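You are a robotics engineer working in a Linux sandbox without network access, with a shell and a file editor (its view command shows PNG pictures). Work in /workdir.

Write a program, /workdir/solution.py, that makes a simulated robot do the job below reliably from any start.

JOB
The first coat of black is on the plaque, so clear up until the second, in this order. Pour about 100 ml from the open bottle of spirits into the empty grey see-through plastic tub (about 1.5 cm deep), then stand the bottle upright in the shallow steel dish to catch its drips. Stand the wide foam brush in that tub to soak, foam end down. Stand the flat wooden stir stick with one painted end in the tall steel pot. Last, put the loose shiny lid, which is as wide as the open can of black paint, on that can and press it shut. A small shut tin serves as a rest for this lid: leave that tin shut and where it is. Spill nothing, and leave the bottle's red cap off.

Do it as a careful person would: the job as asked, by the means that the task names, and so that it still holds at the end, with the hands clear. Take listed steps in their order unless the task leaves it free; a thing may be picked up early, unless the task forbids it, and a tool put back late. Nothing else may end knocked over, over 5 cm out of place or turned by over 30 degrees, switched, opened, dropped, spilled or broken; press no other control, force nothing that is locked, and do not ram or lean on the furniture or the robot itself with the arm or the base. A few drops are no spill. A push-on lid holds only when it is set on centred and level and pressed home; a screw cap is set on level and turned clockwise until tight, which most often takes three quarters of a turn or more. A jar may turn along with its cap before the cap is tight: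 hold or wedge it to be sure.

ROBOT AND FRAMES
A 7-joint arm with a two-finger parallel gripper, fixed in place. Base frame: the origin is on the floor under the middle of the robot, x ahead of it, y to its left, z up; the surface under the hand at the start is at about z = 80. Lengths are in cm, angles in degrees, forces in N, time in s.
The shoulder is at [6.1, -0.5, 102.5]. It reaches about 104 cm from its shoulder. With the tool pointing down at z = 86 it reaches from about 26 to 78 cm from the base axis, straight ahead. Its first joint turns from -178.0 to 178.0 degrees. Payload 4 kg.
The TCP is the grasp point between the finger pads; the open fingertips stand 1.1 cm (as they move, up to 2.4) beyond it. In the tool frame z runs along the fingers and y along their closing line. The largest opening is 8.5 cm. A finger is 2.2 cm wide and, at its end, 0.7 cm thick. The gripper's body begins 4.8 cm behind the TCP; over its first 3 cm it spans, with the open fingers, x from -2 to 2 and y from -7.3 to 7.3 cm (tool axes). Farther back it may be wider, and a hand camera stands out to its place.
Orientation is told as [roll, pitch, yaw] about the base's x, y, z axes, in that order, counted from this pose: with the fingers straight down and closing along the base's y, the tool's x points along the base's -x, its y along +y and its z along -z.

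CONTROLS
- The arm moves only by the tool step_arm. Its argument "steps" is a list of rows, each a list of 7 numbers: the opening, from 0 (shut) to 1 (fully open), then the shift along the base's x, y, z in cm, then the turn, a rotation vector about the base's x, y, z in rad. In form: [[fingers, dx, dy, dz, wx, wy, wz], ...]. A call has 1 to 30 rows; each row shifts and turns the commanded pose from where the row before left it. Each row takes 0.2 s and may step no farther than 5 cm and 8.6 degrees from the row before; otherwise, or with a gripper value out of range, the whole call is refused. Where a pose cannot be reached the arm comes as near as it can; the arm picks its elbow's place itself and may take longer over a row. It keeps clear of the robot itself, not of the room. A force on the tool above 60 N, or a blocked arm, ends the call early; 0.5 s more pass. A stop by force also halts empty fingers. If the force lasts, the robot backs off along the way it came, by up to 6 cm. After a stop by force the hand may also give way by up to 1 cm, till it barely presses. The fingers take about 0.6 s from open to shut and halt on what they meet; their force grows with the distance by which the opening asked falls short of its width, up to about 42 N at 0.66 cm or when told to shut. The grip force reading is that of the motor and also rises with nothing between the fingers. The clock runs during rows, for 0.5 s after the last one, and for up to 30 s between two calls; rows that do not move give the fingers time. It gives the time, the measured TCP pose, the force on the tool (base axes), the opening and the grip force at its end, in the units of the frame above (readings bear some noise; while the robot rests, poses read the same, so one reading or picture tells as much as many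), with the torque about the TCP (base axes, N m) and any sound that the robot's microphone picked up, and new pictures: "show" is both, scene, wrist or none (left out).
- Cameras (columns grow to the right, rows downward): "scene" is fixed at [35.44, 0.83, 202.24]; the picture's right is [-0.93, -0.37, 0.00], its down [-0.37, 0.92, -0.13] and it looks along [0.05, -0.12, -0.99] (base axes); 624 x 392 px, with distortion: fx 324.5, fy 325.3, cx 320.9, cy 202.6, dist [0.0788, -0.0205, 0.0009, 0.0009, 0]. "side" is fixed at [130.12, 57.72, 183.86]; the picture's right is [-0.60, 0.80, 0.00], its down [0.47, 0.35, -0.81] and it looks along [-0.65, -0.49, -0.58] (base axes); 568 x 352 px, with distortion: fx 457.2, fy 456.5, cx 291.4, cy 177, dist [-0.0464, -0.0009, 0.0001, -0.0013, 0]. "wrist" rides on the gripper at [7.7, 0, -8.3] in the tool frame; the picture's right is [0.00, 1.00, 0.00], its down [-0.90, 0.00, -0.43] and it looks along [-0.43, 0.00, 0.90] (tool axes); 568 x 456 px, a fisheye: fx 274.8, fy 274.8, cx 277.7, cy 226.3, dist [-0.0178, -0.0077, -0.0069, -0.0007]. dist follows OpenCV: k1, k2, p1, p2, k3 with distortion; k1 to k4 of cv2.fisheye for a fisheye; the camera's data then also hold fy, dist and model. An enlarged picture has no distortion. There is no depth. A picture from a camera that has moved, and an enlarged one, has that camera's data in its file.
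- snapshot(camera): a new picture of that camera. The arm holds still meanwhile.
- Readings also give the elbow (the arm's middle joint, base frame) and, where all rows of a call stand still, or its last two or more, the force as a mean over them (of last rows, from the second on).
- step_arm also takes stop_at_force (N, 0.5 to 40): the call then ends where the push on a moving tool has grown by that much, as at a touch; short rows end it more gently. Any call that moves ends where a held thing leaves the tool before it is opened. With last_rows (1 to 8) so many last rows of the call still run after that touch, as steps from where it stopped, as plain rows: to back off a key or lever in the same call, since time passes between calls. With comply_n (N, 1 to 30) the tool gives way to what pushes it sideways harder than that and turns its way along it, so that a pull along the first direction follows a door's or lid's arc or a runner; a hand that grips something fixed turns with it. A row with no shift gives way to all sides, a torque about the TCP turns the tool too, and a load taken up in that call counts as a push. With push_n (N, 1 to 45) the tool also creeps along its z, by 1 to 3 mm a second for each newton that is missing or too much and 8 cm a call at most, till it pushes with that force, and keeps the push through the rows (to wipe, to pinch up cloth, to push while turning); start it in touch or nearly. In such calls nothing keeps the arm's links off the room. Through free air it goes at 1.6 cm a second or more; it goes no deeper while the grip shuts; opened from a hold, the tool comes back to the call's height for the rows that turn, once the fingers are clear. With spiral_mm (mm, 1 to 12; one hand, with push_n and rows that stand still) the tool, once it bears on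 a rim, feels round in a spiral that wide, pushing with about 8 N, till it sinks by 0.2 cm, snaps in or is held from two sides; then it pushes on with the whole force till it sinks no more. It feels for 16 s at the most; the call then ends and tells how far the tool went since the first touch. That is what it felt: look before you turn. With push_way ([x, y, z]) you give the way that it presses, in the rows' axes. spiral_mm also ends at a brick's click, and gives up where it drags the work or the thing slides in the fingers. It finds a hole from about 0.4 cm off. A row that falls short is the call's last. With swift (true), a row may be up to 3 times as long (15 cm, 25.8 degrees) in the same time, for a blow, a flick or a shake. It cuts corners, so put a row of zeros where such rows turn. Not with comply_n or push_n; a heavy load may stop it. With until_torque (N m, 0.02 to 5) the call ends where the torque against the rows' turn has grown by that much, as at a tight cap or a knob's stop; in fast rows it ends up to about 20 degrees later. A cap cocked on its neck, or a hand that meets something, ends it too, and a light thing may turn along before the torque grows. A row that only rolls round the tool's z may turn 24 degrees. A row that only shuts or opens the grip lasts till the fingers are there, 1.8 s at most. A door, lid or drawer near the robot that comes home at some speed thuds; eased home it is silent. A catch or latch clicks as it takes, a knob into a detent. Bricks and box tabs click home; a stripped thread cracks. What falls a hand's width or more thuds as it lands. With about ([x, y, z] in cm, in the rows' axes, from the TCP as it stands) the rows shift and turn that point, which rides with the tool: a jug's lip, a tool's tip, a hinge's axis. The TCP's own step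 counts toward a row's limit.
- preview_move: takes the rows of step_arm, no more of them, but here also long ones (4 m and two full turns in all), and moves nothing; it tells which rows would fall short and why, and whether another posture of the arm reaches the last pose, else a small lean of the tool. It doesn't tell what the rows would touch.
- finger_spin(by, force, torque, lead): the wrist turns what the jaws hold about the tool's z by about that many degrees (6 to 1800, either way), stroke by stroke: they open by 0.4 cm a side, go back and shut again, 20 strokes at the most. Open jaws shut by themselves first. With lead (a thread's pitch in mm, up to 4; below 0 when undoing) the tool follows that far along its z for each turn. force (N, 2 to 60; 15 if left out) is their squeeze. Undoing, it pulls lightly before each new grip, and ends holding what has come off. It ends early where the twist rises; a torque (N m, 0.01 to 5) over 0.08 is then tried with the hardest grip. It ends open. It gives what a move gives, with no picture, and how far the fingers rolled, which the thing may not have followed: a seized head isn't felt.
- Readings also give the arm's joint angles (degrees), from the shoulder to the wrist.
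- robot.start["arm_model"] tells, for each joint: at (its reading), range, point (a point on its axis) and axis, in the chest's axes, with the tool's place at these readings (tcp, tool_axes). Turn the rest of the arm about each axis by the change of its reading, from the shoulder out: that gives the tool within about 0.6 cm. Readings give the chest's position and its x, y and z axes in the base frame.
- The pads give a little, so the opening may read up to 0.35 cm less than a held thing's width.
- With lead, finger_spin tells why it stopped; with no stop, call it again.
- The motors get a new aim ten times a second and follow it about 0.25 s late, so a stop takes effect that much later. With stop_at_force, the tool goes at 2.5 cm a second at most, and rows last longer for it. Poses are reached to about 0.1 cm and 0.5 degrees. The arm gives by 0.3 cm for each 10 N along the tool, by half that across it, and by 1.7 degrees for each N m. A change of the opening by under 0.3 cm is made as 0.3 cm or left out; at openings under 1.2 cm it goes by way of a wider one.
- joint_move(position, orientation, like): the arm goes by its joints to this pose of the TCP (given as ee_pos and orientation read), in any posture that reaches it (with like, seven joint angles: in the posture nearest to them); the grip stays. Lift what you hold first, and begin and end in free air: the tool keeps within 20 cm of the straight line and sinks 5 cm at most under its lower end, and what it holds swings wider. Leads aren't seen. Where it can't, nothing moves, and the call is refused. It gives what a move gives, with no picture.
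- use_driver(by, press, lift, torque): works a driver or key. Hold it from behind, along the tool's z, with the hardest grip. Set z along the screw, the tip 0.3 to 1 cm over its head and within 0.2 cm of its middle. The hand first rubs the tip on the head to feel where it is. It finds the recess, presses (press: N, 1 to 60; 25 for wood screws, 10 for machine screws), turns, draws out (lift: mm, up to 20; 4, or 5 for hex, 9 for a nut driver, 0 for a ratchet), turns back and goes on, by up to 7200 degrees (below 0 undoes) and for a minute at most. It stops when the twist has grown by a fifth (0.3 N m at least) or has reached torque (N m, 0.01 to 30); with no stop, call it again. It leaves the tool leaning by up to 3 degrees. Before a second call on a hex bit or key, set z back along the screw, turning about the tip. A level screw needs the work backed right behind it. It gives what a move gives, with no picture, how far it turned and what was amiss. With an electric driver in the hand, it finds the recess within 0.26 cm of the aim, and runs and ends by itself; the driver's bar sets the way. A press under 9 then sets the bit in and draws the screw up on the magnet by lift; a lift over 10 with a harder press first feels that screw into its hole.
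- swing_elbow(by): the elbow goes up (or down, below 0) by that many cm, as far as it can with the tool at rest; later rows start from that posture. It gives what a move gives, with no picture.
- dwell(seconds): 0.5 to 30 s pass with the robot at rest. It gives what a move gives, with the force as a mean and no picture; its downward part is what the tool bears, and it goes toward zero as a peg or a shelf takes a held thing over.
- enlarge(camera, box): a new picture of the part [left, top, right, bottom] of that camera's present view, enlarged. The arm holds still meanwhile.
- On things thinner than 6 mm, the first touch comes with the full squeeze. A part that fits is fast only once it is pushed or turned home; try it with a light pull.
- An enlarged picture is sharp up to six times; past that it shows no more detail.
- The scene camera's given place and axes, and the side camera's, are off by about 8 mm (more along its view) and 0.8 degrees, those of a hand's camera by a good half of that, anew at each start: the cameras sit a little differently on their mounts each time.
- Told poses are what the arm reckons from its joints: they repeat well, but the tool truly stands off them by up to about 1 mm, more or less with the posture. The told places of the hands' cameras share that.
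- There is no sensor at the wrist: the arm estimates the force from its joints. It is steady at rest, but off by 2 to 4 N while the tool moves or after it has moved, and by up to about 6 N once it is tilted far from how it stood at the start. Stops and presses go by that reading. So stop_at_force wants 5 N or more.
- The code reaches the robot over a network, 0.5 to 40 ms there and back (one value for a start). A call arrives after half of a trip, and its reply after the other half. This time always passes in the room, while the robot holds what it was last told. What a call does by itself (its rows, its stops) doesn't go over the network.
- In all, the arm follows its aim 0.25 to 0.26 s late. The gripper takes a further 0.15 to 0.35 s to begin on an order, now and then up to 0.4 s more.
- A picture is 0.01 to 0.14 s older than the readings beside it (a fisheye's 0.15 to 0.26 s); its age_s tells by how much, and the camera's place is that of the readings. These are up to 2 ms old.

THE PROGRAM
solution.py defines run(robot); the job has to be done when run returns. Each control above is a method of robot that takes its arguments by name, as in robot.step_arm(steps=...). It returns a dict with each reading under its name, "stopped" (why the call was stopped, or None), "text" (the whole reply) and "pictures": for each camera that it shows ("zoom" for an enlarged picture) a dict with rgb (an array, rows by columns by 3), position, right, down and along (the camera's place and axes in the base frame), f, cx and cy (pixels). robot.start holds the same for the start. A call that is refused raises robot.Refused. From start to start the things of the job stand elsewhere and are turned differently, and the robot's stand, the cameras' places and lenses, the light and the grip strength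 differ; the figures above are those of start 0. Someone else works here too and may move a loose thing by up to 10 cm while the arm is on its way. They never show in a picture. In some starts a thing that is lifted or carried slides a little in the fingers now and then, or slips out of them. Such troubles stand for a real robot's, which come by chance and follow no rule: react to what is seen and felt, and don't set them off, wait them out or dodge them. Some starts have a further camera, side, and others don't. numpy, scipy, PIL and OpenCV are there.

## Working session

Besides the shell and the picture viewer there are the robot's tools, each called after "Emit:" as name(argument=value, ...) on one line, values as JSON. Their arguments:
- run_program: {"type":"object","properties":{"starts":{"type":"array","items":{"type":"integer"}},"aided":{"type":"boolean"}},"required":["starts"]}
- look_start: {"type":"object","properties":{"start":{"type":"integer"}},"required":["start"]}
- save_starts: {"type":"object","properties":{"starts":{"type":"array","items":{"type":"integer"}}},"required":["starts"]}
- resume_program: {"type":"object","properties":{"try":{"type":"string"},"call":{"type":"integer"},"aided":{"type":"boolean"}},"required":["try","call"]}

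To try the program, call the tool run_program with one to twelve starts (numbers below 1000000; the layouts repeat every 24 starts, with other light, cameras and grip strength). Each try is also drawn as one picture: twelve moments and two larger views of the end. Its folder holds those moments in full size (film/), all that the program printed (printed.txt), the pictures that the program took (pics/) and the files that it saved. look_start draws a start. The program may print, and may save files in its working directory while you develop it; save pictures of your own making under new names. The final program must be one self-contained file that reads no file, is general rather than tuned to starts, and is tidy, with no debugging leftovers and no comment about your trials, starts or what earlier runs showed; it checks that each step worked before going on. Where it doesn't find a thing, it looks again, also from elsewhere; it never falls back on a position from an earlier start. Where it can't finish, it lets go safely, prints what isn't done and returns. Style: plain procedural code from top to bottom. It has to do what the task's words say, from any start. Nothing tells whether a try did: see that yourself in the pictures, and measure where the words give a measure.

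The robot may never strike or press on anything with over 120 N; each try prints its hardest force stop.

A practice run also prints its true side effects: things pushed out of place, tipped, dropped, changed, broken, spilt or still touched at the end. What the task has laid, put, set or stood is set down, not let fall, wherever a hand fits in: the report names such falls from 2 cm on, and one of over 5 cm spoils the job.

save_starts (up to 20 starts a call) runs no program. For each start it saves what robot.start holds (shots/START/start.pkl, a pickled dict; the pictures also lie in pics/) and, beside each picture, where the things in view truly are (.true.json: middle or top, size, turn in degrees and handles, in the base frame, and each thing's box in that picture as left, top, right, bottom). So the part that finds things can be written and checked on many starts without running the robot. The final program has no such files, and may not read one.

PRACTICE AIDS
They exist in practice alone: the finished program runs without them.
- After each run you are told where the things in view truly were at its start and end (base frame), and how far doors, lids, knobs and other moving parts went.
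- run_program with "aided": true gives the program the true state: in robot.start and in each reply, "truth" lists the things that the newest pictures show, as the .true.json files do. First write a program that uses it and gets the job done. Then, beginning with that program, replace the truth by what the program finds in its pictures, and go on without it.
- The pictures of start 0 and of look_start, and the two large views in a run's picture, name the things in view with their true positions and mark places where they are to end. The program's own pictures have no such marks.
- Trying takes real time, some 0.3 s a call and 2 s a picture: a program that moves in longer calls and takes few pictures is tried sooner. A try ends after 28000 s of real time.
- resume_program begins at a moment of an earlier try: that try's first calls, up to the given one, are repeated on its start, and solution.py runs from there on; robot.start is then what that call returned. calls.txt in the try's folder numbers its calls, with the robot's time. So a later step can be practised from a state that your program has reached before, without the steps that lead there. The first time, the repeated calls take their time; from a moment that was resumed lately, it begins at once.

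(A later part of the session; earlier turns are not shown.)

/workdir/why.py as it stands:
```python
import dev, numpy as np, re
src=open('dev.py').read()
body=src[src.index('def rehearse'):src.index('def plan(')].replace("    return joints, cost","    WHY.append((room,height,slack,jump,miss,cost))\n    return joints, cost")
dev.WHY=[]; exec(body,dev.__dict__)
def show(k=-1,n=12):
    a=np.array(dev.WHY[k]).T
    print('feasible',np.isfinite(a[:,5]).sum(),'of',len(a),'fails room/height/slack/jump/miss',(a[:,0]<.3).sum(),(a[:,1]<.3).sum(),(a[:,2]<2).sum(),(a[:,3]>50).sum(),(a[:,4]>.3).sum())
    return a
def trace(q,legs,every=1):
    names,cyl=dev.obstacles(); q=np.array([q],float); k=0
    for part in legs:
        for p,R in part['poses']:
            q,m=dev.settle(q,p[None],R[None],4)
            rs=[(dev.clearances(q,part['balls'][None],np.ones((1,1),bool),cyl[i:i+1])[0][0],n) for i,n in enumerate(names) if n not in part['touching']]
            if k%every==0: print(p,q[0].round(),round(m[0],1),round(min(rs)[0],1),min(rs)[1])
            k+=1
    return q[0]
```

```bash
cd /workdir && cat src/a_head.py src/b_arm.py
```

```text
"""Clear up the painting bench: pour spirits, put away bottle, brush and stick, shut the can.

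Lengths are in cm and angles in degrees, in the robot's base frame. A pose is (position, axes).
"""
import warnings
from functools import partial

import cv2
import numpy as np
from scipy import ndimage, optimize
from scipy.sparse import csgraph
from scipy.spatial.transform import Rotation

TABLE = 80.0
UP = np.array([0.0, 0.0, 1.0])
TOOL_DOWN = np.diag([-1.0, 1.0, -1.0])
WRIST_BACK = 31.0   # from the TCP to the wrist's middle

# Radius and height of the room that each round thing takes up.
BULK = {"bottle": (3.9, 24.3), "tub": (5.0, 9.5), "dish": (7.5, 4.1), "pot": (4.0, 10.5),
        "can": (5.6, 10.9), "lid": (5.3, 8.2), "tin": (3.6, 7.5), "cap": (1.8, 2.2)}
# The robot's own column and the pole of its stand: x, y, radius, top.
STAND = [(6.0, 0.0, 6.5, 109.0), (-4.6, 17.0, 4.0, 250.0)]

arm = {}      # the robot, its model, its latest readings and its commanded pose
things = {}   # where each thing was last seen
in_way = {}   # further upright cylinders (x, y, radius, top) to keep clear of


class Trouble(Exception):
    """A step cannot go on as planned."""


# ---------------------------------------------------------------- geometry

def unit(vector):
    return np.asarray(vector, float) / np.linalg.norm(vector)


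def level(heading):
    """The level unit vector with this heading."""
    return np.array([np.cos(np.radians(heading)), np.sin(np.radians(heading)), 0.0])


def heading_of(vector):
    return float(np.degrees(np.arctan2(vector[1], vector[0])))


def wrapped(angle):
    return (angle + 180.0) % 360.0 - 180.0


def point(place, height):
    """The point at this height over the table."""
    return np.array([place[0], place[1], TABLE + height])


def apart(a, b):
    """The level distance between two places."""
    return float(np.hypot(a[0] - b[0], a[1] - b[1]))


def turn(axis, angle):
    return cv2.Rodrigues(unit(axis) * np.radians(angle))[0]


def turn_between(axes, goal):
    """The rotation vector (rad) that takes one set of axes to another."""
    return cv2.Rodrigues(goal @ axes.T)[0].ravel()


def aimed(heading, dip, roll=0.0):
    """Tool axes that point along a heading and dip below level; at roll 0 the camera is on top."""
    ahead, d = level(heading), np.radians(dip)
    z = ahead * np.cos(d) - UP * np.sin(d)
    x = ahead * np.sin(d) + UP * np.cos(d)
    return np.column_stack([x, np.cross(z, x), z]) @ turn(UP, roll)


def shifted(pose, shift):
    return pose[0] + shift, pose[1]


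def backed(pose, distance):
    return shifted(pose, -distance * pose[1][:, 2])


def bearing(place):
    """The heading from the shoulder to a place."""
    return heading_of(np.asarray(place[:2]) - arm["shoulder"][:2])


def line(start, end, cm=4.0, degrees=10.0):
    """Poses along the straight way to the end, without the start."""
    shift, spin = end[0] - start[0], turn_between(start[1], end[1])
    count = int(max(np.linalg.norm(shift) / cm, np.degrees(np.linalg.norm(spin)) / degrees)) + 1
    return [(start[0] + shift * f, cv2.Rodrigues(spin * f)[0] @ start[1])
            for f in np.arange(1, count + 1) / count]


def arc(start, end):
    """Poses on which the wrist goes round the robot's column to the end, without the start."""
    wrists = [backed(pose, WRIST_BACK)[0] - arm["shoulder"] for pose in (start, end)]
    swing = wrapped(heading_of(wrists[1]) - heading_of(wrists[0]))
    unswing = turn(UP, -swing)
    goal = unswing @ wrists[1]
    spin = turn_between(start[1], unswing @ end[1])
    count = int(max(np.linalg.norm(goal - wrists[0]) / 4, abs(swing) / 6,
                    np.degrees(np.linalg.norm(spin)) / 10)) + 1
    poses = []
    for f in np.arange(1, count + 1) / count:
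        about = turn(UP, swing * f)
        axes = about @ cv2.Rodrigues(spin * f)[0] @ start[1]
        tcp = arm["shoulder"] + about @ (wrists[0] + (goal - wrists[0]) * f) + WRIST_BACK * axes[:, 2]
        tcp[2] = start[0][2] + (end[0][2] - start[0][2]) * f
        poses.append((tcp, axes))
    return poses


# ---------------------------------------------------------------- the arm's model and route planning

# Balls (x, y, z, radius) that cover the hand and its camera, in the tool frame.
HAND = np.array([(0, 4.4, -6.5, 1.9), (0, -4.4, -6.5, 1.9), (0, 0, -8.8, 4.0), (0, 0, -13, 4.2),
                 (7.8, 0, -9.5, 2.4), (4.8, 2.6, -15.5, 2.7), (4.8, -2.6, -15.5, 2.7),
                 (0, 0, -18, 4.6), (0, 0, -22.5, 4.6), (0, 0, -27, 4.6), (0, 0, -31, 5.6)], float)
OPEN_FINGERS = np.array([(0, side * y, z, r) for side in (-1, 1)
                         for y, z, r in ((4.9, 0, 1.3), (5.6, -3.5, 1.7), (5.7, -7.5, 1.7))], float)
SHUT_FINGERS = np.array([(0, 0, 0.6, 1.8), (0, 1.8, -2.8, 1.8), (0, -1.8, -2.8, 1.8)], float)
MOST_BALLS = 13
RAISED = np.array([0, 0, 0, 65, 0, 0, 0.0])   # shoulder and elbow angles that hold the wrist high


def chain(joints, model=None):
    """For rows of joint angles: the TCPs, the tool axes, and a point and the axis of each joint."""
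    model = model or arm["model"]
    axes, origin = np.tile(np.eye(3), (len(joints), 1, 1)), np.zeros((len(joints), 3))
    points, hinges = [], []
    for hinge, at, angle in zip(model["axis"], model["point"], np.radians(joints).T):
        points.append(axes @ at + origin)
        hinges.append(axes @ hinge)
        cross = np.cross(np.eye(3), hinge)
        local = (np.eye(3) + np.sin(angle)[:, None, None] * cross
                 + (1 - np.cos(angle))[:, None, None] * (cross @ cross))
        axes = axes @ local
        origin = points[-1] - axes @ at
    return axes @ model["tcp"] + origin, axes @ model["tool"], np.stack(points, 1), np.stack(hinges, 1)


def load_model(start):
    """Restate the given arm model in the base frame, with all joints at zero."""
    given, chest = start["arm_model"], np.array(start["chest position"])
    model = {"axis": [unit(a) for a in given["axis"]], "point": np.array(given["point"]) + chest,
             "tcp": np.array(given["tcp"]) + chest,
             "tool": Rotation.from_matrix(np.array(given["tool_axes"]).T).as_matrix()}
    tcp, tool, points, hinges = (part[0] for part in chain(-np.array([given["at"]]), model))
    arm["model"] = {"axis": hinges, "point": points, "tcp": tcp, "tool": tool}
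    arm["range"] = np.array(given["range"], float)
    arm["shoulder"] = np.array([points[0, 0], points[0, 1], points[1, 2]])


def settle(joints, tcps, tools, rounds):
    """Move the joints to the poses by the least turns, as the arm does; also gives the miss in cm."""
    for _ in range(rounds):
        tcp, tool, points, hinges = chain(joints)
        twist = 0.5 * np.cross(tool, tools, axis=1).sum(2)
        miss = np.concatenate([(tcps - tcp) / 30, twist], 1)
        rates = np.concatenate([np.cross(hinges, tcp[:, None] - points) / 30, hinges], 2)
        weights = np.linalg.solve(rates.transpose(0, 2, 1) @ rates + 1e-3 * np.eye(6), miss[..., None])
        joints = joints + np.degrees(np.clip((rates @ weights)[..., 0], -0.5, 0.5))
    return joints, 30 * np.linalg.norm(miss, axis=1)


def postures(pose):
    """The two elbow-up postures for a pose, one for each bend of the wrist."""
    points = arm["model"]["point"]
    upper, fore = points[3, 2] - points[1, 2], points[5, 2] - points[3, 2]
    wrist = backed(pose, WRIST_BACK)[0] - arm["shoulder"]
    reach = np.clip(np.linalg.norm(wrist), upper - fore + 1, upper + fore - 1)
    elbow = np.arccos((reach ** 2 - upper ** 2 - fore ** 2) / (2 * upper * fore))
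    lean = (np.arctan2(np.hypot(*wrist[:2]), wrist[2])
            - np.arctan2(fore * np.sin(elbow), upper + fore * np.cos(elbow)))
    first = [heading_of(wrist), np.degrees(lean), 0.0, np.degrees(elbow)]
    rest = (turn(UP, first[0]) @ turn([0, 1, 0], first[1] + first[3])).T @ pose[1] @ arm["model"]["tool"].T
    a, b, c = euler(rest, "ZYZ")
    return [np.array(first + [-a, b, -c]), np.array(first + [wrapped(180 - a), -b, wrapped(180 - c)])]


def euler(matrix, order):
    with warnings.catch_warnings():
        warnings.simplefilter("ignore")
        return Rotation.from_matrix(matrix).as_euler(order, degrees=True)


def obstacles():
    """The names and the cylinders (x, y, radius, top) of all that stands about."""
    found = [("stand", part) for part in STAND]
    found += [(name, (*things[name][:2], radius, TABLE + height))
              for name, (radius, height) in BULK.items() if name in things]
    found += [(name, part) for name, parts in in_way.items() for part in parts]
    return [name for name, _ in found], np.array([part for _, part in found], float)


def leg(poses, balls, touching=()):
    """A part of a route: its poses, the balls of the fingers and their load, and what may be touched."""
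    padding = np.tile([0.0, 0.0, 0.0, -99.0], (MOST_BALLS - len(balls), 1))
    return {"poses": poses, "balls": np.vstack([HAND, balls, padding]), "touching": touching}


def clearances(joints, balls, counted, cylinders):
    """For rows of joint angles: the room left to the obstacles that count, and to the table."""
    tcp, tool, points, _ = chain(joints)
    links = [points[:, 3] + f * (points[:, 5] - points[:, 3]) for f in (0.0, 0.2, 0.4, 0.6, 0.8)]
    links.append(0.7 * points[:, 3] + 0.3 * points[:, 1])
    centres = np.concatenate([tcp[:, None] + balls[..., :3] @ tool.transpose(0, 2, 1), np.stack(links, 1)], 1)
    radii = np.concatenate([balls[..., 3], np.tile([7.5, 6.5, 5.5, 5.5, 5.5, 6.5], (len(joints), 1))], 1)
    aside = np.hypot(centres[..., :1] - cylinders[:, 0], centres[..., 1:2] - cylinders[:, 1]) - cylinders[:, 2]
    above = centres[..., 2:] - cylinders[:, 3]
    room = (np.hypot(np.maximum(aside, 0), np.maximum(above, 0)) - radii[..., None]).min(1)
    height = centres[..., 2] - radii - TABLE
    height[:, len(HAND):len(HAND) + MOST_BALLS] = 99.0
    return np.where(counted, room, 99.0).min(1), height.min(1)


def rehearse(starts, routes):
    """Follow each route from its posture in the model. Gives the last postures and a cost for each."""
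    names, cylinders = obstacles()
    steps = []
    for route in routes:
        steps.append([])
        for part in route:
            counted = [name not in part["touching"] for name in names]
            steps[-1] += [(*pose, part["balls"], counted) for pose in part["poses"]]
    joints = np.array(starts, float)
    room, height, slack = (np.full(len(routes), 99.0) for _ in range(3))
    jump, miss, travel = (np.zeros(len(routes)) for _ in range(3))
    for index in range(max(map(len, steps))):
        on = np.array([k for k, route in enumerate(steps) if index < len(route)])
        tcps, tools, balls, counted = (np.array(part) for part in zip(*(steps[k][index] for k in on)))
        moved, missed = settle(joints[on], tcps, tools, 4)
        change = np.abs(moved - joints[on]).max(1)
        free = np.minimum(moved - arm["range"][:, 0], arm["range"][:, 1] - moved) * [1, 1, 1, 1.5, 0.7, 1, 0.7]
        near, low = clearances(moved, balls, counted, cylinders)
        joints[on] = moved
        room[on], height[on] = np.minimum(room[on], near), np.minimum(height[on], low)
        slack[on] = np.minimum(slack[on], np.minimum(free.min(1), moved[:, 3] - 12))
        jump[on], miss[on] = np.maximum(jump[on], change), np.maximum(miss[on], missed)
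        travel[on] += change
    cost = (8 * np.exp(-room / 1.5) + 2 * np.exp(-height / 1.5) + 8 * np.exp(-slack.clip(0) / 6)
            + (jump / 25) ** 2 + travel / 400)
    cost[(room < 0.3) | (height < 0.3) | (slack < 2) | (miss > 0.3) | (jump > 50)] = np.inf
    return joints, cost


def plan(stages, what, held=None, anew=False, beam=8):
    """Choose the option of the first stage from which all stages go best.

    A stage takes the pose where it begins and what is held there. It gives options, each with its
    "legs", perhaps a "cost" and what is "held" after it. With anew, the arm is free to take the
    first pose in any posture.
    """
    states = [{"cost": 0.0, "joints": arm["joints"], "pose": arm["aim"], "held": held, "first": None}]
    for number, stage in enumerate(stages):
        trials = [(state, option, state["joints"]) for state in states
                  for option in stage(state["pose"], state["held"])]
        if anew and number == 0:
            trials = [(state, option, joints) for state, option, _ in trials
                      for joints in postures(option["legs"][0]["poses"][0])]
        ends, costs = rehearse([trial[2] for trial in trials], [trial[1]["legs"] for trial in trials])
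        costs += [np.abs(joints - state["joints"]).sum() / 600 for state, _, joints in trials]
        states = [{"cost": state["cost"] + option.get("cost", 0.0) + cost, "joints": end,
                   "pose": option["legs"][-1]["poses"][-1], "held": option.get("held", state["held"]),
                   "first": state["first"] or dict(option, posture=joints)}
                  for (state, option, joints), end, cost in zip(trials, ends, costs) if np.isfinite(cost)]
        states = sorted(states, key=lambda state: state["cost"])[:beam]
        if not states:
            raise Trouble(f"no clear way to {what}")
    return dict(states[0]["first"], total=states[0]["cost"])


# ---------------------------------------------------------------- moving

def noted(reply):
    """Keep the readings of a reply."""
    arm["reply"] = reply
    arm["joints"] = np.array(reply["joint angles"], float)
    arm["pose"] = (np.array(reply["ee_pos"], float),
                   Rotation.from_euler("xyz", reply["orientation"], degrees=True).as_matrix() @ TOOL_DOWN)
    return reply


def off_aim():
    """Whether the tool stands clearly off its commanded pose."""
    return (np.linalg.norm(arm["pose"][0] - arm["aim"][0]) > 0.8
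            or np.linalg.norm(turn_between(arm["pose"][1], arm["aim"][1])) > np.radians(3))


def move(poses, cm=3.5, degrees=7.0, **options):
    """Go through the poses. Gives True if a touch that was asked for ended the move."""
    marks = [arm["aim"]]
    for pose in poses:
        marks += line(marks[-1], pose, cm, degrees)
    for first in range(0, len(marks) - 1, 30):
        part = marks[first:first + 31]
        rows = [[arm["opening"], *(b[0] - a[0]).tolist(), *turn_between(a[1], b[1]).tolist()]
                for a, b in zip(part, part[1:])]
        reply = noted(arm["robot"].step_arm(steps=rows, **options))
        arm["aim"] = part[-1]
        if reply["stopped"] or off_aim():
            arm["aim"] = arm["pose"]
            if reply["stopped"] and "stop_at_force" in options:
                return True
            raise Trouble(f"a move ended early ({reply['stopped'] or 'out of reach'})")
    return False


def follow(legs, **options):
    return move([pose for part in legs for pose in part["poses"]], **options)


def set_fingers(gap, rows=4):
    """Ask for this gap (cm) and give the gap that the fingers reach."""
    arm["opening"] = float(np.clip(gap / 8.5, 0.0, 1.0))
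    return noted(arm["robot"].step_arm(steps=[[arm["opening"]] + [0.0] * 6] * rows))["finger_gap"]


def posture_route(goal, balls):
    """The postures by which the arm best gets to the goal, directly or raised on the way."""
    ends = np.array([arm["joints"], goal])
    tcp, tool, _, _ = chain(ends)
    marks = [ends]
    for rise in (5, 10, 15, 20):
        marks.append(settle(marks[-1], tcp + rise * UP, tool, 4)[0])
    marks = np.vstack(marks[::2]).clip(*(arm["range"] + [2, -2]).T)
    marks[:2] = ends
    raising = (RAISED - marks) * [0, 1, 0, 1, 0, 0, 0]
    marks = np.vstack([marks, marks + 0.4 * raising, (marks + raising)[:2]])
    cylinders, balls = obstacles()[1], leg([], balls)["balls"]

    def freedom(path):
        room, height = clearances(path, np.tile(balls, (len(path), 1, 1)), True, cylinders)
        tcps, tools, _, _ = chain(path)
        lowest = (tcps[:, None, 2] + tools[:, 2] @ balls[:, :3].T - balls[:, 3]).min(1) - TABLE
        return np.minimum(room, np.minimum(height, lowest))

    needed = np.concatenate([np.minimum(freedom(ends) - 0.2, 1.0), np.ones(len(marks) - 2)])
    costs = np.zeros((len(marks), len(marks)))
    for i, j in zip(*np.triu_indices(len(marks), 1)):
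        path = np.linspace(marks[i], marks[j], int(np.abs(marks[j] - marks[i]).max() / 3) + 2)
        free = freedom(path)
        if free.min() >= min(needed[i], needed[j]):
            costs[i, j] = 8 + len(path) + 60 * np.exp(-free / 2).sum()
    before = csgraph.dijkstra(costs, directed=False, indices=1, return_predecessors=True)[1]
    if before[0] < 0:
        raise Trouble("no clear way for a change of posture")
    route = [before[0]]
    while route[-1] != 1:
        route.append(before[route[-1]])
    return marks[route]


def joint_step(joints):
    """Go by the joints to a posture nearby. Gives False if the arm refuses it."""
    tcp, tool = (part[0] for part in chain(joints[None])[:2])
    try:
        reply = noted(arm["robot"].joint_move(position=tcp.tolist(), like=joints.tolist(),
                                              orientation=euler(tool @ TOOL_DOWN, "xyz").tolist()))
    except arm["robot"].Refused:
        return False
    arm["aim"] = tcp, tool
    if reply["stopped"] or off_aim():
        arm["aim"] = arm["pose"]
        raise Trouble(f"a change of posture ended early ({reply['stopped']})")
    return True


def travel(goal, balls=OPEN_FINGERS):
    """Go to a posture in steps short enough to keep to the planned route."""
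    start = arm["joints"]
    for mark in posture_route(goal, balls):
        done, stride = 0.0, 1 / (int((np.abs(mark - start) * [1, 1, 1, 1, 1, 1, 0.4]).max() / 55) + 1)
        while done < 0.999:
            shares = [min(1.0, done + factor * stride) for factor in (1, 1.4, 0.6, 1.9, 0.3, 2.5)]
            done = next((share for share in shares if joint_step(start + share * (mark - start))), None)
            if done is None:
                raise Trouble("the arm refuses a change of posture")
        start = mark


def begin(option, balls=OPEN_FINGERS):
    """Take the posture in which a planned option begins, and follow its first leg."""
    tcp, tool = option["legs"][0]["poses"][0]
    travel(settle(option["posture"][None], tcp[None], tool[None], 6)[0][0], balls)
    follow(option["legs"][:1])


def weight(seconds):
    """The mean downward force on the resting tool."""
    return -noted(arm["robot"].dwell(seconds=seconds))["mean force"][2]


def ways_up(start, _, touching=(), balls=OPEN_FINGERS):
    """Options to bring the empty hand up and away from where it has worked."""
    return [{"cost": back / 20 + (14 - rise) / 8,
             "legs": [leg(line(start, shifted(backed(start, back), rise * UP)), balls, touching)]}
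            for back in (0, 4) for rise in (6, 10, 14)]
```

```bash
cd /workdir && cat src/d_bottle.py src/d_stand.py src/d_lid.py src/x_dev.py
```

```text
# ---------------------------------------------------------------- the bottle

BOTTLE_GRIP = 9.5       # how high on the bottle the fingers hold it
BOTTLE_DIP = 12.0
CARRY = 12.5            # how high the bottle's foot is carried
# By tilt: the height of the bottle's mouth over the table, and how far it stays short of the tub's middle.
POUR_TILTS = [0, 30, 50, 65, 78, 90, 110]
POUR_HEIGHTS = [36.8, 32.0, 25.5, 20.0, 15.5, 13.6, 12.6]
POUR_SHORT = [12.0, 6.0, 3.0, 1.5, 1.0, 1.0, 1.0]


def bottle_balls(grip):
    """The open fingers with the bottle between them."""
    axis = aimed(0, BOTTLE_DIP).T @ UP
    return np.vstack([OPEN_FINGERS, [(*(axis * (height - grip)), radius) for height, radius in
                                     ((2.5, 4.4), (6.5, 4.2), (10.5, 4.2), (14.5, 4.0), (19, 2.8), (23, 1.9))]])


def bottle_grips(*_):
    options = []
    for offset in range(-120, 121, 15):
        hold = point(things["bottle"], BOTTLE_GRIP), aimed(bearing(things["bottle"]) + offset, BOTTLE_DIP)
        ready = shifted(backed(hold, 11), 2 * UP)
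        above = shifted(ready, 10 * UP)
        lifted = shifted(hold, CARRY * UP)
        options.append({"hold": hold, "ready": ready, "held": BOTTLE_GRIP, "legs": [
            leg([above] + line(above, ready), OPEN_FINGERS),
            leg(line(ready, hold) + line(hold, lifted), OPEN_FINGERS, ["bottle"])]})
    return options


def pour_pose(heading, side, tilt, grip):
    """The pose that tilts the bottle to one side of the heading, with its mouth over the tub."""
    tilted = turn(level(heading), -side * tilt)
    mouth = (point(things["tub"], np.interp(tilt, POUR_TILTS, POUR_HEIGHTS))
             - level(heading + 90 * side) * np.interp(tilt, POUR_TILTS, POUR_SHORT))
    return mouth - tilted @ UP * (BULK["bottle"][1] - grip), tilted @ aimed(heading, BOTTLE_DIP)


def pours(start, grip):
    options, balls = [], bottle_balls(grip)
    for heading in bearing(things["tub"]) + np.arange(-120, 121, 15):
        for side in (-1, 1):
            tilting = [pour_pose(heading, side, tilt, grip) for tilt in range(0, 101, 10)]
            options.append({"heading": heading, "side": side,
                            "legs": [leg(arc(start, tilting[0]), balls, ["bottle"]),
                                     leg(tilting[1:] + tilting[-2::-1], balls, ["bottle", "tub"])]})
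    return options


def bottle_stands(start, grip):
    options = []
    for offset in range(-150, 151, 15):
        stood = point(things["dish"], 0.4 + grip), aimed(bearing(things["dish"]) + offset, BOTTLE_DIP)
        above, clear = point(stood[0], CARRY + grip), backed(stood, 8)
        options.append({"stood": stood, "legs": [
            leg(arc(start, (above, stood[1])), bottle_balls(grip), ["bottle"]),
            leg(line((above, stood[1]), stood) + line(stood, clear), OPEN_FINGERS, ["bottle", "dish"])]})
    return options


# ---------------------------------------------------------------- the brush and the stick

# Lengths along each count from its middle towards the tip, the end that goes down. "holds" and "dips"
# are the ways to grip it, "around" is the fingers' gap beforehand. It is stood with its tip "aside" of
# the vessel's middle, leaning by "lean", and may then settle at a slant of up to "slant".
LONG = {"brush": {"tip": 11.8, "butt": 9.3, "half": 3.8, "thick": 1.1, "around": 4.0, "holds": (-4, -6.5, -2.5),
                  "dips": (55, 70, 90), "into": "tub", "aside": 0.0, "lean": 9.0, "slant": 30.0},
        "stick": {"tip": 15.0, "butt": 15.0, "half": 1.4, "thick": 2.7, "around": 4.8,
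                  "holds": (-4, -2, -6, -8, 0, -10, -12, 1.5), "dips": (90, 75),
                  "into": "pot", "aside": 0.8, "lean": 12.0, "slant": 25.0}}
FLOOR = 0.3   # the height of the floor of the tub and of the pot


def finger_reach(gap):
    """How far the fingertips stand beyond the TCP at this gap."""
    return 2.4 - 5.7 + np.sqrt(5.7 ** 2 - (gap / 2 - 0.63) ** 2)


def finger_balls(gap):
    return SHUT_FINGERS[[0, 0, 1, 2]] + np.outer([1, -1, 0.7, -0.7], [0, gap / 2, 0, 0])


def long_grips(name, *_):
    shape, place = LONG[name], things[name]
    along, fingers = level(place["heading"]), finger_balls(shape["around"])
    options = []
    for rank, where in enumerate(shape["holds"]):
        for steepness, dip in enumerate(shape["dips"]):
            for roll in (0, 180):
                axes = aimed(place["heading"], dip, roll)
                corner = (finger_reach(shape["thick"]) * axes[:, 2]
                          + 1.1 * axes[:, 0] * np.sign(-axes[2, 0]) * (dip < 90))
                hold = point(place["middle"], 0.12) + along * where - corner, axes
                ready = shifted(hold, 10 * UP)
                tip = axes.T @ (point(place["middle"], 0.5) + along * shape["tip"] - hold[0])
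                options.append({"hold": hold, "ready": ready, "cost": 0.3 * rank + 0.8 * steepness + roll / 400,
                                "held": {"tip": tip, "along": axes.T @ along},
                                "legs": [leg([shifted(ready, 4 * UP), ready], fingers),
                                         leg(line(ready, hold) + line(hold, shifted(ready, 4 * UP)), fingers)]})
    return options


def long_balls(name, held):
    shape = LONG[name]
    spots = np.linspace(1.5, shape["tip"] + shape["butt"] - 1, 9)
    return np.vstack([SHUT_FINGERS, [(*(held["tip"] - held["along"] * s), shape["half"] + 0.4 if s < 7 else 1.6)
                                     for s in spots]])


def leaning(name, heading):
    """Cylinders that cover the brush or stick where it leans towards this heading."""
    shape = LONG[name]
    length, foot = shape["tip"] + shape["butt"], point(things[shape["into"]], 0)
    return [(*(foot + level(heading) * length * share * np.sin(np.radians(shape["slant"])))[:2], 3.0,
             TABLE + length * np.cos(np.radians(shape["slant"] * share))) for share in (0.4, 0.7, 1.0)]


def long_stands(name, _, held):
    """Options to stand the held thing in its vessel, leaning away from the hand or towards it."""
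    shape = LONG[name]
    vessel = things[shape["into"]]
    own = np.column_stack([held["along"], unit(np.cross(held["along"], np.cross([0, 1, 0], held["along"])))])
    later = [things["lid"], things["can"], (things["lid"] + things["can"]) / 2]
    if name == "brush":
        later += [things["stick"]["middle"] + level(things["stick"]["heading"])[:2] * s for s in (-9, -4)]
    options = []
    for heading in range(0, 360, 15):
        across = level(heading + 90)
        down = turn(across, shape["lean"]) @ -UP
        crowding = sum(np.exp(-apart(leaning(name, heading)[-1], place) / 8) for place in later)
        for side in (-1, 1):
            axes = Rotation.align_vectors([down, side * across], own.T)[0].as_matrix()
            stood = point(vessel, FLOOR) + level(heading) * shape["aside"] - axes @ held["tip"], axes
            above = shifted(stood, (BULK[shape["into"]][1] + 3.5) * UP)
            towards_hand = axes[:, 2] @ level(heading) < 0
            options.append({"stood": stood, "above": above, "heading": heading,
                            "cost": 4 * crowding + 0.8 * towards_hand, "legs": [
                                leg([shifted(above, 3 * UP), above], long_balls(name, held)),
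                                leg(line(above, stood) + line(stood, backed(stood, 7)),
                                    finger_balls(shape["around"] + 1))]})
    return options


# ---------------------------------------------------------------- the lid

LID_RADIUS = 5.25
LID_REST = 7.85         # the height of the lid's middle on the tin
CAN_TOP = 10.9
LID_BITE = 1.25         # how far the fingertips reach over the lid's edge
LID_SHORT = 1.9         # how far short of the can's middle the lid is set down, for the lower finger


def lid_balls(held):
    ring = [(*(held + 3.2 * np.array([np.cos(a), 0, np.sin(a)])), 2.3) for a in np.radians(range(0, 360, 60))]
    return np.vstack([SHUT_FINGERS, ring])


def lid_grips(*_):
    options, beyond = [], LID_RADIUS - LID_BITE + finger_reach(0.7)
    for offset in range(-165, 166, 10):
        for roll in (-90, 90):
            axes = aimed(bearing(things["lid"]) + offset, 0, roll)
            hold = backed((point(things["lid"], LID_REST), axes), beyond)
            ready = backed(hold, 4)
            above, lifted = shifted(ready, 9 * UP), shifted(hold, 6 * UP)
            options.append({"hold": hold, "ready": ready, "held": np.array([0, 0, beyond]), "legs": [
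                leg([above] + line(above, ready), SHUT_FINGERS),
                leg(line(ready, hold) + line(hold, lifted), SHUT_FINGERS, ["lid", "tin"])]})
    return options


def lid_sets(start, held):
    options = []
    for offset in range(-90, 91, 15):
        heading = bearing(things["can"]) + offset
        axes = turn(UP, heading - heading_of(start[1][:, 2])) @ start[1]
        laid = point(things["can"], CAN_TOP + 0.35) - level(heading) * LID_SHORT - axes @ held, axes
        above = shifted(laid, 3 * UP)
        for height in (19, 28, 37):
            raised, over = (point(start[0], height), start[1]), (point(laid[0], height), axes)
            options.append({"laid": laid, "above": above, "legs": [
                leg(line(start, raised) + arc(raised, over) + line(over, above), lid_balls(held),
                    ["lid", "tin", "can"]),
                leg(line(above, laid) + line(laid, backed(laid, 4)), SHUT_FINGERS, ["lid", "can"])]})
    return options


import pickle, sys, time, json, os
LOG=[]; TR={}
NAMES={'spirits bottle':'bottle','rinsing tub':'tub','steel parts dish':'dish','dish':'dish','brush pot':'pot','black enamel can':'can','black enamel can lid':'lid','small enamel tin':'tin','lid':'cap','wide foam brush':'brush','stir stick':'stick','turntable tray':'turntable'}
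STD={'time_s','ee_pos','orientation','contact_force','ft_torque','finger_gap','gripper_force','joint angles','elbow','chest position','chest axes','truth','pictures','text','stopped','mean force',"joints allow a turn about the tool's z of"}
def eat(r):
    for t in r.get('truth') or []:
        TR[t['name']]=t
def truth_things(tr=None):
    for n,t in (tr or TR).items():
        k=NAMES.get(n)
        if k is None: continue
        c=np.array(t.get('centre') or t['top'],float)
        if k in('brush','stick'): things[k]={'middle':c[:2],'heading':t['yaw']}
        elif k=='turntable': in_way['clutter']=[(c[0],c[1],13,87)]
        else: things[k]=c[:2]
    if 'lid' in things and 'tin' not in things: things['tin']=things['lid']
class Spy:
    def __init__(s,robot): s.r=robot; s.start=robot.start; s.Refused=robot.Refused; s.n=0; eat(robot.start)
    def __getattr__(s,name):
        def f(**kw):
            try: r=getattr(s.r,name)(**kw)
            except s.Refused as e: CALLS.write(f'REFUSED {name} {str(kw)[:400]} {e}\n'); raise
            s.n+=1; eat(r)
            LOG.append((s.n,name,kw,{k:v for k,v in r.items() if k!='pictures'}))
            if 'ee_pos' in r:
                ex={k[:90]:str(v)[:120] for k,v in r.items() if k not in STD}
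                CALLS.write(f"{s.n} {name} t={r['time_s']} p={r['ee_pos']} o={r['orientation']} F={r.get('mean force',r['contact_force'])} gap={r['finger_gap']} g={r['gripper_force']} q={[round(x) for x in r['joint angles']]} {r['stopped'] or ''} {ex or ''}\n")
            return r
        return f
def dev_start(robot):
    global CALLS
    sys.stdout=open('out.txt','w',buffering=1); CALLS=open('spy.txt','w',buffering=1)
    np.set_printoptions(suppress=True,precision=2,linewidth=160)
    if 'arm_model' not in robot.start: robot.start['arm_model']=pickle.load(open('/workdir/shots/0/start.pkl','rb'))['arm_model']
    return Spy(robot)
def dev_setup(robot):
    robot=dev_start(robot); arm['robot']=robot; load_model(robot.start); noted(robot.start); arm['aim']=arm['pose']; arm['opening']=1.0 if robot.start['gripper_force']<5 and robot.start['finger_gap']>.5 else 0.0
    return robot
def dump(): pickle.dump(LOG,open('log.pkl','wb'))
def brief(tag=''):
    r=arm['reply']; print(tag,r['time_s'],r['ee_pos'],'F',r.get('mean force',r['contact_force']),'T',r['ft_torque'],'gap',r['finger_gap'],r['gripper_force'],r['stopped'] or '',{k:v for k,v in r.items() if k not in STD} or '')
def dproject(c,P):
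    d=np.asarray(P,float)-c['position']; x,y,z=d@c['right'],d@c['down'],d@c['along']
    x,y=x/z,y/z; r2=x*x+y*y; k=c.get('dist')
    if c.get('model')=='fisheye':
        r=np.sqrt(r2)+1e-9; t=np.arctan(r); s=t*(1+k[0]*t**2+k[1]*t**4+k[2]*t**6+k[3]*t**8)/r; x,y=x*s,y*s
    elif k is not None:
        s=1+k[0]*r2+k[1]*r2**2+k[4]*r2**3; x,y=x*s+2*k[2]*x*y+k[3]*(r2+2*x*x),y*s+k[2]*(r2+2*y*y)+2*k[3]*x*y
    return np.stack([c['cx']+c['f']*x,c['cy']+c.get('fy',c['f'])*y],-1)
def snap(c='wrist'): return arm['robot'].snapshot(camera=c)['pictures'][c]
FIX={}
def dzoom(name,P,half):
    if name=='wrist': c=snap()
    else:
        if name not in FIX: FIX[name]=snap(name)
        c=FIX[name]
    u,v=dproject(c,P); h=half*c['f']/np.linalg.norm(np.array(P)-c['position']); H,W=c['rgb'].shape[:2]
    try: return arm['robot'].enlarge(camera=name,box=[int(max(0,u-h)),int(max(0,v-h*.7)),int(min(W,u+h)),int(min(H,v+h*.7))])['pictures']['zoom']
    except arm['robot'].Refused as e: print('zoom refused',e)
def offline(n):
    import glob
    s=pickle.load(open(f'/workdir/shots/{n}/start.pkl','rb')); tr={}
    for m in (n,n+24,n-24):
        for f in glob.glob(f'/workdir/shots/{m}/pics/*true.json'):
            for t in json.load(open(f))['things']: tr.setdefault(t['name'],t)
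    things.clear(); in_way.clear(); load_model(s); noted(s); arm['aim']=arm['pose']; truth_things(tr)
    if 'lid' not in things: things['lid']=things['tin']=np.array([26.9,-26.9])
    return s,tr
def loadpic(f):
    f=f.replace('.png',''); c=json.load(open(f+'.json'))
    for k in('position','right','down','along','dist'):
        if k in c: c[k]=np.array(c[k],float)
    c['rgb']=np.ascontiguousarray(cv2.imread(f+'.png')[:,:,::-1]); return c
def circ(c,r,h,n=90):
    a=np.linspace(0,2*np.pi,n,endpoint=False); return np.stack([c[0]+r*np.cos(a),c[1]+r*np.sin(a),np.full(n,TABLE+h)],-1)
def draw(c,sets,sc=2,proj=None):
    im=cv2.resize(np.ascontiguousarray(c['rgb'][:,:,::-1]),None,fx=sc,fy=sc,interpolation=cv2.INTER_CUBIC)
    cols=[(0,0,255),(0,255,0),(255,0,0),(0,255,255),(255,0,255),(255,255,0)]
    for i,P in enumerate(sets):
        for u,v in ((proj or dproject)(c,P).reshape(-1,2)+.5)*sc-.5:
            if np.isfinite(u+v) and abs(u)+abs(v)<1e5: cv2.circle(im,(int(round(u)),int(round(v))),1,cols[i%6],-1)
    return im
```

```bash
cd /workdir && cat t_data.py t_m.py t_level.py t_plan.py; for f in e4 e6 e8 e10; do echo "--- $f"; cat src/$f.py; done
```

```text
from dev import *
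import glob
np.set_printoptions(suppress=True,precision=2,linewidth=170)
DATA={int(f.split('start')[1].split('/')[0]):f for f in sorted(glob.glob('runs/01[78]_start*/meta.pkl'))}
def load(n):
    M=pickle.load(open(DATA[n],'rb')); s=pickle.load(open(DATA[n].replace('meta','start'),'rb'))
    things.clear(); in_way.clear(); load_model(s); noted(s); arm['aim']=arm['pose']
    tr={}
    for m in M: tr.update(m[3])
    T={}
    for k,t in tr.items():
        if k in NAMES: T[NAMES[k]]=t
    return M,{k:np.array(t.get('centre') or t['top'])[:2] for k,t in T.items()},T
import pickle,sys,cv2,numpy as np,glob
# t_m.py cols scale tag cam starts...
cols=int(sys.argv[1]); sc=float(sys.argv[2]); tags=sys.argv[3].split(','); cam=sys.argv[4]; ims=[]
for n in sys.argv[5:]:
    for t,c,p,*_ in pickle.load(open(glob.glob(f'runs/01[78]_start{n}/meta.pkl')[0],'rb')):
        if c==cam and any(t.startswith(x) for x in tags):
            im=cv2.resize(np.ascontiguousarray(p['rgb'][:,:,::-1]),None,fx=sc,fy=sc,interpolation=cv2.INTER_AREA); cv2.putText(im,f'{n} {t}',(3,14),0,.45,(0,255,255),1); ims.append(im)
H=max(i.shape[0] for i in ims); W=max(i.shape[1] for i in ims)
ims=[np.pad(i,((0,H-i.shape[0]),(0,W-i.shape[1]),(0,0))) for i in ims]
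while len(ims)%cols: ims.append(ims[0]*0)
cv2.imwrite('/tmp/m.png',np.vstack([np.hstack(ims[i:i+cols]) for i in range(0,len(ims),cols)]))
from dev import *
np.set_printoptions(suppress=True,precision=2,linewidth=160)
c=loadpic('runs/007_start24/pics/183_zoom.png'); print({k:v for k,v in c.items() if k!='rgb'},c['rgb'].shape)
g=cv2.GaussianBlur(cv2.cvtColor(c['rgb'],cv2.COLOR_RGB2GRAY).astype(np.float32),(0,0),1)
gx,gy=cv2.Sobel(g,cv2.CV_32F,1,0)/8,cv2.Sobel(g,cv2.CV_32F,0,1)/8
def sc(ctr,r,h,a0,a1):
    a=np.radians(np.linspace(a0,a1,120)); P=np.stack([ctr[0]+r*np.cos(a),ctr[1]+r*np.sin(a),np.full(120,80+h)],-1)
    uv=dproject(c,P); t=np.gradient(uv,axis=0); n=np.stack([t[:,1],-t[:,0]],1); n/=np.linalg.norm(n,axis=1)[:,None]
    v=ndimage.map_coordinates(gx,uv[:,::-1].T,order=1)*n[:,0]+ndimage.map_coordinates(gy,uv[:,::-1].T,order=1)*n[:,1]
    return v
f=lambda p:-(np.sqrt(np.abs(sc(p,p[2],9.5,0,360))).mean()+np.sqrt(np.abs(sc(p,p[3],0,130,230))).mean()*.3)
best=min((optimize.minimize(f,[55.2+dx,4+dy,5,5],method='Nelder-Mead',options={'initial_simplex':np.array([55.2+dx,4+dy,5,5])+np.vstack([np.zeros(4),.1*np.eye(4)])}) for dx in(-.6,-.3,0,.3,.6) for dy in(-.6,-.3,0,.3,.6)),key=lambda r:r.fun); print(best.x,best.fun)
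p=best.x
for h in np.arange(0,4,.1): print(round(h,1),[round(float(sc(p,r,h,-50,58).mean()),1) for r in (4.6,4.7,4.8,4.9)])
cv2.imwrite('/tmp/m.png',draw(c,[circ(p,p[2],9.5),circ(p,p[3],0),circ(p,4.8,2.3)],2))
from why import *
from dev import *
np.set_printoptions(suppress=True,precision=0,linewidth=160)
for n in [0]+list(range(2,24)):
    offline(n); out=f'{n} '; t0=time.time()
    for name in ('bottle','brush','stick','lid'):
      try:
        if name=='bottle':
            o=plan([bottle_grips,pours,bottle_stands,ways_up],'x',anew=True); out+=f"bottle {o['total']:.1f} | "; things['bottle']=things['dish']
        elif name=='lid':
            o=plan([lid_grips,lid_sets,partial(ways_up,touching=['can'],balls=SHUT_FINGERS)],'x',anew=True); out+=f"lid {o['total']:.1f} {wrapped(heading_of(o['hold'][1][:,2])-bearing(things['lid'])):.0f}"
        else:
            o=plan([partial(long_grips,name)],'x',anew=True)
            out+=f"{name} {o['total']:.1f} dip {np.degrees(np.arcsin(-o['hold'][1][2,2])):.0f} c{o['cost']:.1f} "
            o=plan([partial(long_stands,name),ways_up],'x',held=o['held'],anew=True); out+=f"-> {o['total']:.1f} c{o['cost']:.1f} | "
            in_way[name]=leaning(name,o['heading'])
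      except Trouble as e: out+=name+' FAIL | '
    print(out,round(time.time()-t0))
--- e4
def run(robot):
    robot=dev_setup(robot); snap('scene'); snap('side'); truth_things()
    things.setdefault('lid',np.array([38,-25.]))
    o=plan([bottle_grips,pours,bottle_stands,ways_up],'x',anew=True)
    change_posture(o['legs'][0]['poses'][0],o['posture'])
    follow(o['legs'][:1]); snap(); dzoom('wrist',point(things['bottle'],12),14)
    move([o['hold']],cm=1.5); print(weight(2)); snap()
    print(set_fingers(0,5)); brief('grip'); snap()
    move([shifted(o['hold'],CARRY*UP)],cm=1.5); print(weight(2)); snap(); print(TR['spirits bottle'])
    o=plan([pours,bottle_stands,ways_up],'x')
    follow(o['legs'][:1],cm=2.5,degrees=5); snap()
    P=lambda a: pour_pose(o['heading'],o['side'],a,BOTTLE_GRIP)
    move([P(a) for a in range(10,71,10)],cm=1.5,degrees=3)
    t=point(things['tub'],0); w0=None; lost=0
    for a in np.arange(72,100,2):
        move([P(a)],degrees=1); brief(a)
        ws=[weight(s) for s in (.5,.5,.5,.5,1,1,2)]
        print(a,np.array(ws),arm['reply']['time_s'],{k:v for k,v in arm['reply'].items() if k not in STD}); snap()
        print('  ',TR['spirits bottle']['tilt'],TR['spirits bottle']['centre'])
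        dzoom('side',t+[0,0,7],13); dzoom('scene',t+[0,0,3],10)
        lost+=ws[0]-ws[-1]
        if lost>0.7: break
    move([P(a) for a in range(70,-1,-10)],cm=1.5,degrees=3); snap()
    dzoom('side',t+[0,0,4],8); dzoom('scene',t+[0,0,3],8)
    o=plan([bottle_stands,ways_up],'x')
    follow(o['legs'][:1],cm=2.5,degrees=5); snap()
    move([shifted(o['stood'],1.5*UP)],cm=2); 
    move([shifted(o['stood'],-1*UP)],cm=.3,stop_at_force=6); brief('down')
    set_fingers(8.5); move([backed(arm['aim'],8)],cm=2); follow(plan([ways_up],'x')['legs'])
    for d in (45,):
        p=(t+[0,0,22]-level(bearing(t))*14,aimed(bearing(t),d))
        o=plan([lambda s:[{'legs':[leg([p],OPEN_FINGERS)]}]],'x',anew=True); change_posture(p,o['posture']); dzoom('wrist',t+[0,0,4],9)
    dump()
--- e6
def run(robot):
    robot=dev_setup(robot); snap('scene'); snap('side'); truth_things()
    in_way['brush']=leaning('brush',60)
    name='stick'; sh=LONG[name]; full='stir stick'
    for attempt in range(3):
        truth_things()
        o=plan([partial(long_grips,name)],'x',anew=True); set_fingers(3.8); begin(o)
        move([shifted(o['hold'],.6*UP)],cm=2.5)
        move([shifted(o['hold'],-.7*UP)],cm=.15,stop_at_force=5); brief('touch')
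        move([shifted(arm['aim'],(.1)*UP)]); print(set_fingers(2.4)); brief('grip'); 
        try:
            move([shifted(o['ready'],4*UP)],cm=2.5); snap(); print(TR[full])
            held=o['held']; print(held)
            o=plan([partial(long_stands,name),ways_up],'x',held=held,anew=True); begin(o,long_balls(name,held)); snap(); print(TR[full]); brief('above')
            break
        except Trouble as e:
            print(e); snap(); print(TR[full])
    t=point(things[sh['into']],8)
    dzoom('side',t,18)
    move([shifted(o['stood'],1.0*UP)],cm=2); print(o['stood'][0])
    move([shifted(o['stood'],-1*UP)],cm=.2,stop_at_force=5); brief('touch'); dzoom('side',t,18); print(TR[full])
    set_fingers(sh['around']+1); move([backed(arm['aim'],7)],cm=2); follow(plan([ways_up],'x')['legs']); dzoom('side',t,18); print(TR[full])
    in_way[name]=leaning(name,o['heading'])
    L='black enamel can lid'
    o=plan([lid_grips,lid_sets],'x',anew=True); set_fingers(2.6); begin(o); dzoom('wrist',point(things['lid'],8),9)
    move([o['hold']],cm=1); snap(); print(set_fingers(0)); brief('lid'); dzoom('wrist',point(things['lid'],8),9); print(TR[L])
    move([shifted(o['hold'],6*UP)],cm=1); snap(); print(TR[L]); brief('lifted')
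    o=plan([lid_sets],'x',held=o['held']); follow(o['legs'][:1],cm=2.5,degrees=5); snap(); print(TR[L]); brief('above'); dzoom('side',point(things['can'],11),12)
    print(o['laid'])
    dump()
--- e8
def run(robot):
    robot=dev_setup(robot); snap('side'); snap('scene'); truth_things(); L='black enamel can lid'; print(TR['black enamel can'])
    c=point(things['can'],11); z=arm['aim'][1][:,2]; z=unit([z[0],z[1],0]); h=heading_of(z)
    move([shifted(arm['aim'],-2.3*UP)],cm=1)
    move([shifted(arm['aim'],-1.3*UP)],cm=.15,stop_at_force=5); brief('touch'); dzoom('wrist',c,9); print(TR[L])
    move([shifted(arm['aim'],.1*UP)]); z0=arm['aim']
    set_fingers(2.6); dzoom('wrist',c,9); print(TR[L]); brief('open')
    move([backed(arm['aim'],3)],cm=1); set_fingers(0)
    p=(point(things['can'],11.8)-z*(5.25+2.4),arm['aim'][1])
    move([backed(p,3)]); dzoom('wrist',c,9); print(TR[L])
    move([backed(p,.7)],cm=.2); dzoom('wrist',c,9); print(TR[L]); brief('push1')
    move([p],cm=.1); dzoom('wrist',c,9); print(TR[L]); brief('push2'); dzoom('side',c,9)
    move([backed(p,2),shifted(backed(p,2),8*UP)])
    ax=aimed(h,55); tip=point(things['can'],11.6)
    corner=2.4*ax[:,2]-1.1*ax[:,0]
    q=(tip-corner,ax)
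    o=plan([lambda s,_:[{'legs':[leg([shifted(q,8*UP)],SHUT_FINGERS),leg([q],SHUT_FINGERS,['can','lid'])]}]],'x',anew=True); begin(o,SHUT_FINGERS); dzoom('wrist',c,9)
    move([shifted(q,1*UP)]); move([shifted(q,-1*UP)],cm=.15,stop_at_force=5); brief('touch'); print(TR[L])
    for f in (10,18,26,35):
        noted(robot.step_arm(steps=[[0,0,0,0,0,0,0]]*8,push_n=f,push_way=[0,0,-1])); brief(f); print(arm['reply']['text'][:600]); snap(); print(TR[L])
    arm['aim']=arm['pose']; move([shifted(arm['aim'],8*UP)]); dzoom('wrist',c,9); dzoom('side',c,9); print(TR[L])
    dump()
--- e10
def run(robot):
    robot=dev_setup(robot); truth_things(); META=[]
    def shot(tag,cams=('wrist',)):
        for c in cams:
            p=snap(c); META.append((tag,c,{k:v for k,v in p.items()},dict(TR),arm['joints'].copy(),arm['pose'],arm['reply']['time_s']))
        truth_things()
    for c,p in robot.start['pictures'].items(): META.append(('start',c,p,dict(TR),arm['joints'].copy(),arm['pose'],0))
    def fix(pose):
        o=plan([lambda s,_:[{'legs':[leg([pose],OPEN_FINGERS)]}]],'x',anew=True); return o
    try:
        for k,(b,d) in enumerate(((55,72),(25,52),(-10,75),(-45,52),(-78,72))):
            pose=backed((point(arm['shoulder']+27*level(b),75),aimed(b,d)),-WRIST_BACK)
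            travel(postures(pose)[0])
            shot(f'survey{k}',('wrist','scene') if k in(0,4) else ('wrist',))
        things.setdefault('lid',np.array([38,-25.]))
        for name in ('bottle','brush','stick','lid'):
            try:
                o=plan({'bottle':[bottle_grips,pours,bottle_stands,ways_up],'lid':[lid_grips]}.get(name) or [partial(long_grips,name)],'x',anew=True)
            except Trouble as e: print(name,e); continue
            set_fingers({'bottle':8.5,'lid':2.6}.get(name,4.2),rows=1)
            first=o['legs'][0]['poses'][0]
            travel(settle(o['posture'][None],first[0][None],first[1][None],6)[0][0]); shot(name+'_above',('wrist','scene') if name in('bottle','lid') else ('wrist',))
            if name in('bottle','lid'):
                follow(o['legs'][:1]); shot(name+'_ready'); move([first])
    except Exception as e: print('EXC',e)
    finally:
        pickle.dump(META,open('meta.pkl','wb')); pickle.dump({k:v for k,v in robot.start.items() if k!='pictures'},open('start.pkl','wb'))
```

View /workdir/start0/pics/000_scene.png

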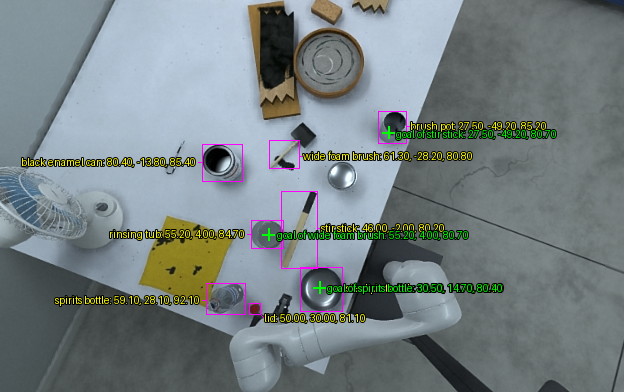

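```bash
cd /workdir && python t_m.py 3 1.0 survey,bottle_above wrist 53 && cp /tmp/m.png /tmp/m1.png && python t_m.py 4 0.7 survey4 scene 48 50 53 54 55 56 58 60 61 62 63 64 65 66 67 68 && cp /tmp/m.png /tmp/m2.png
```

```text
(no output)
```

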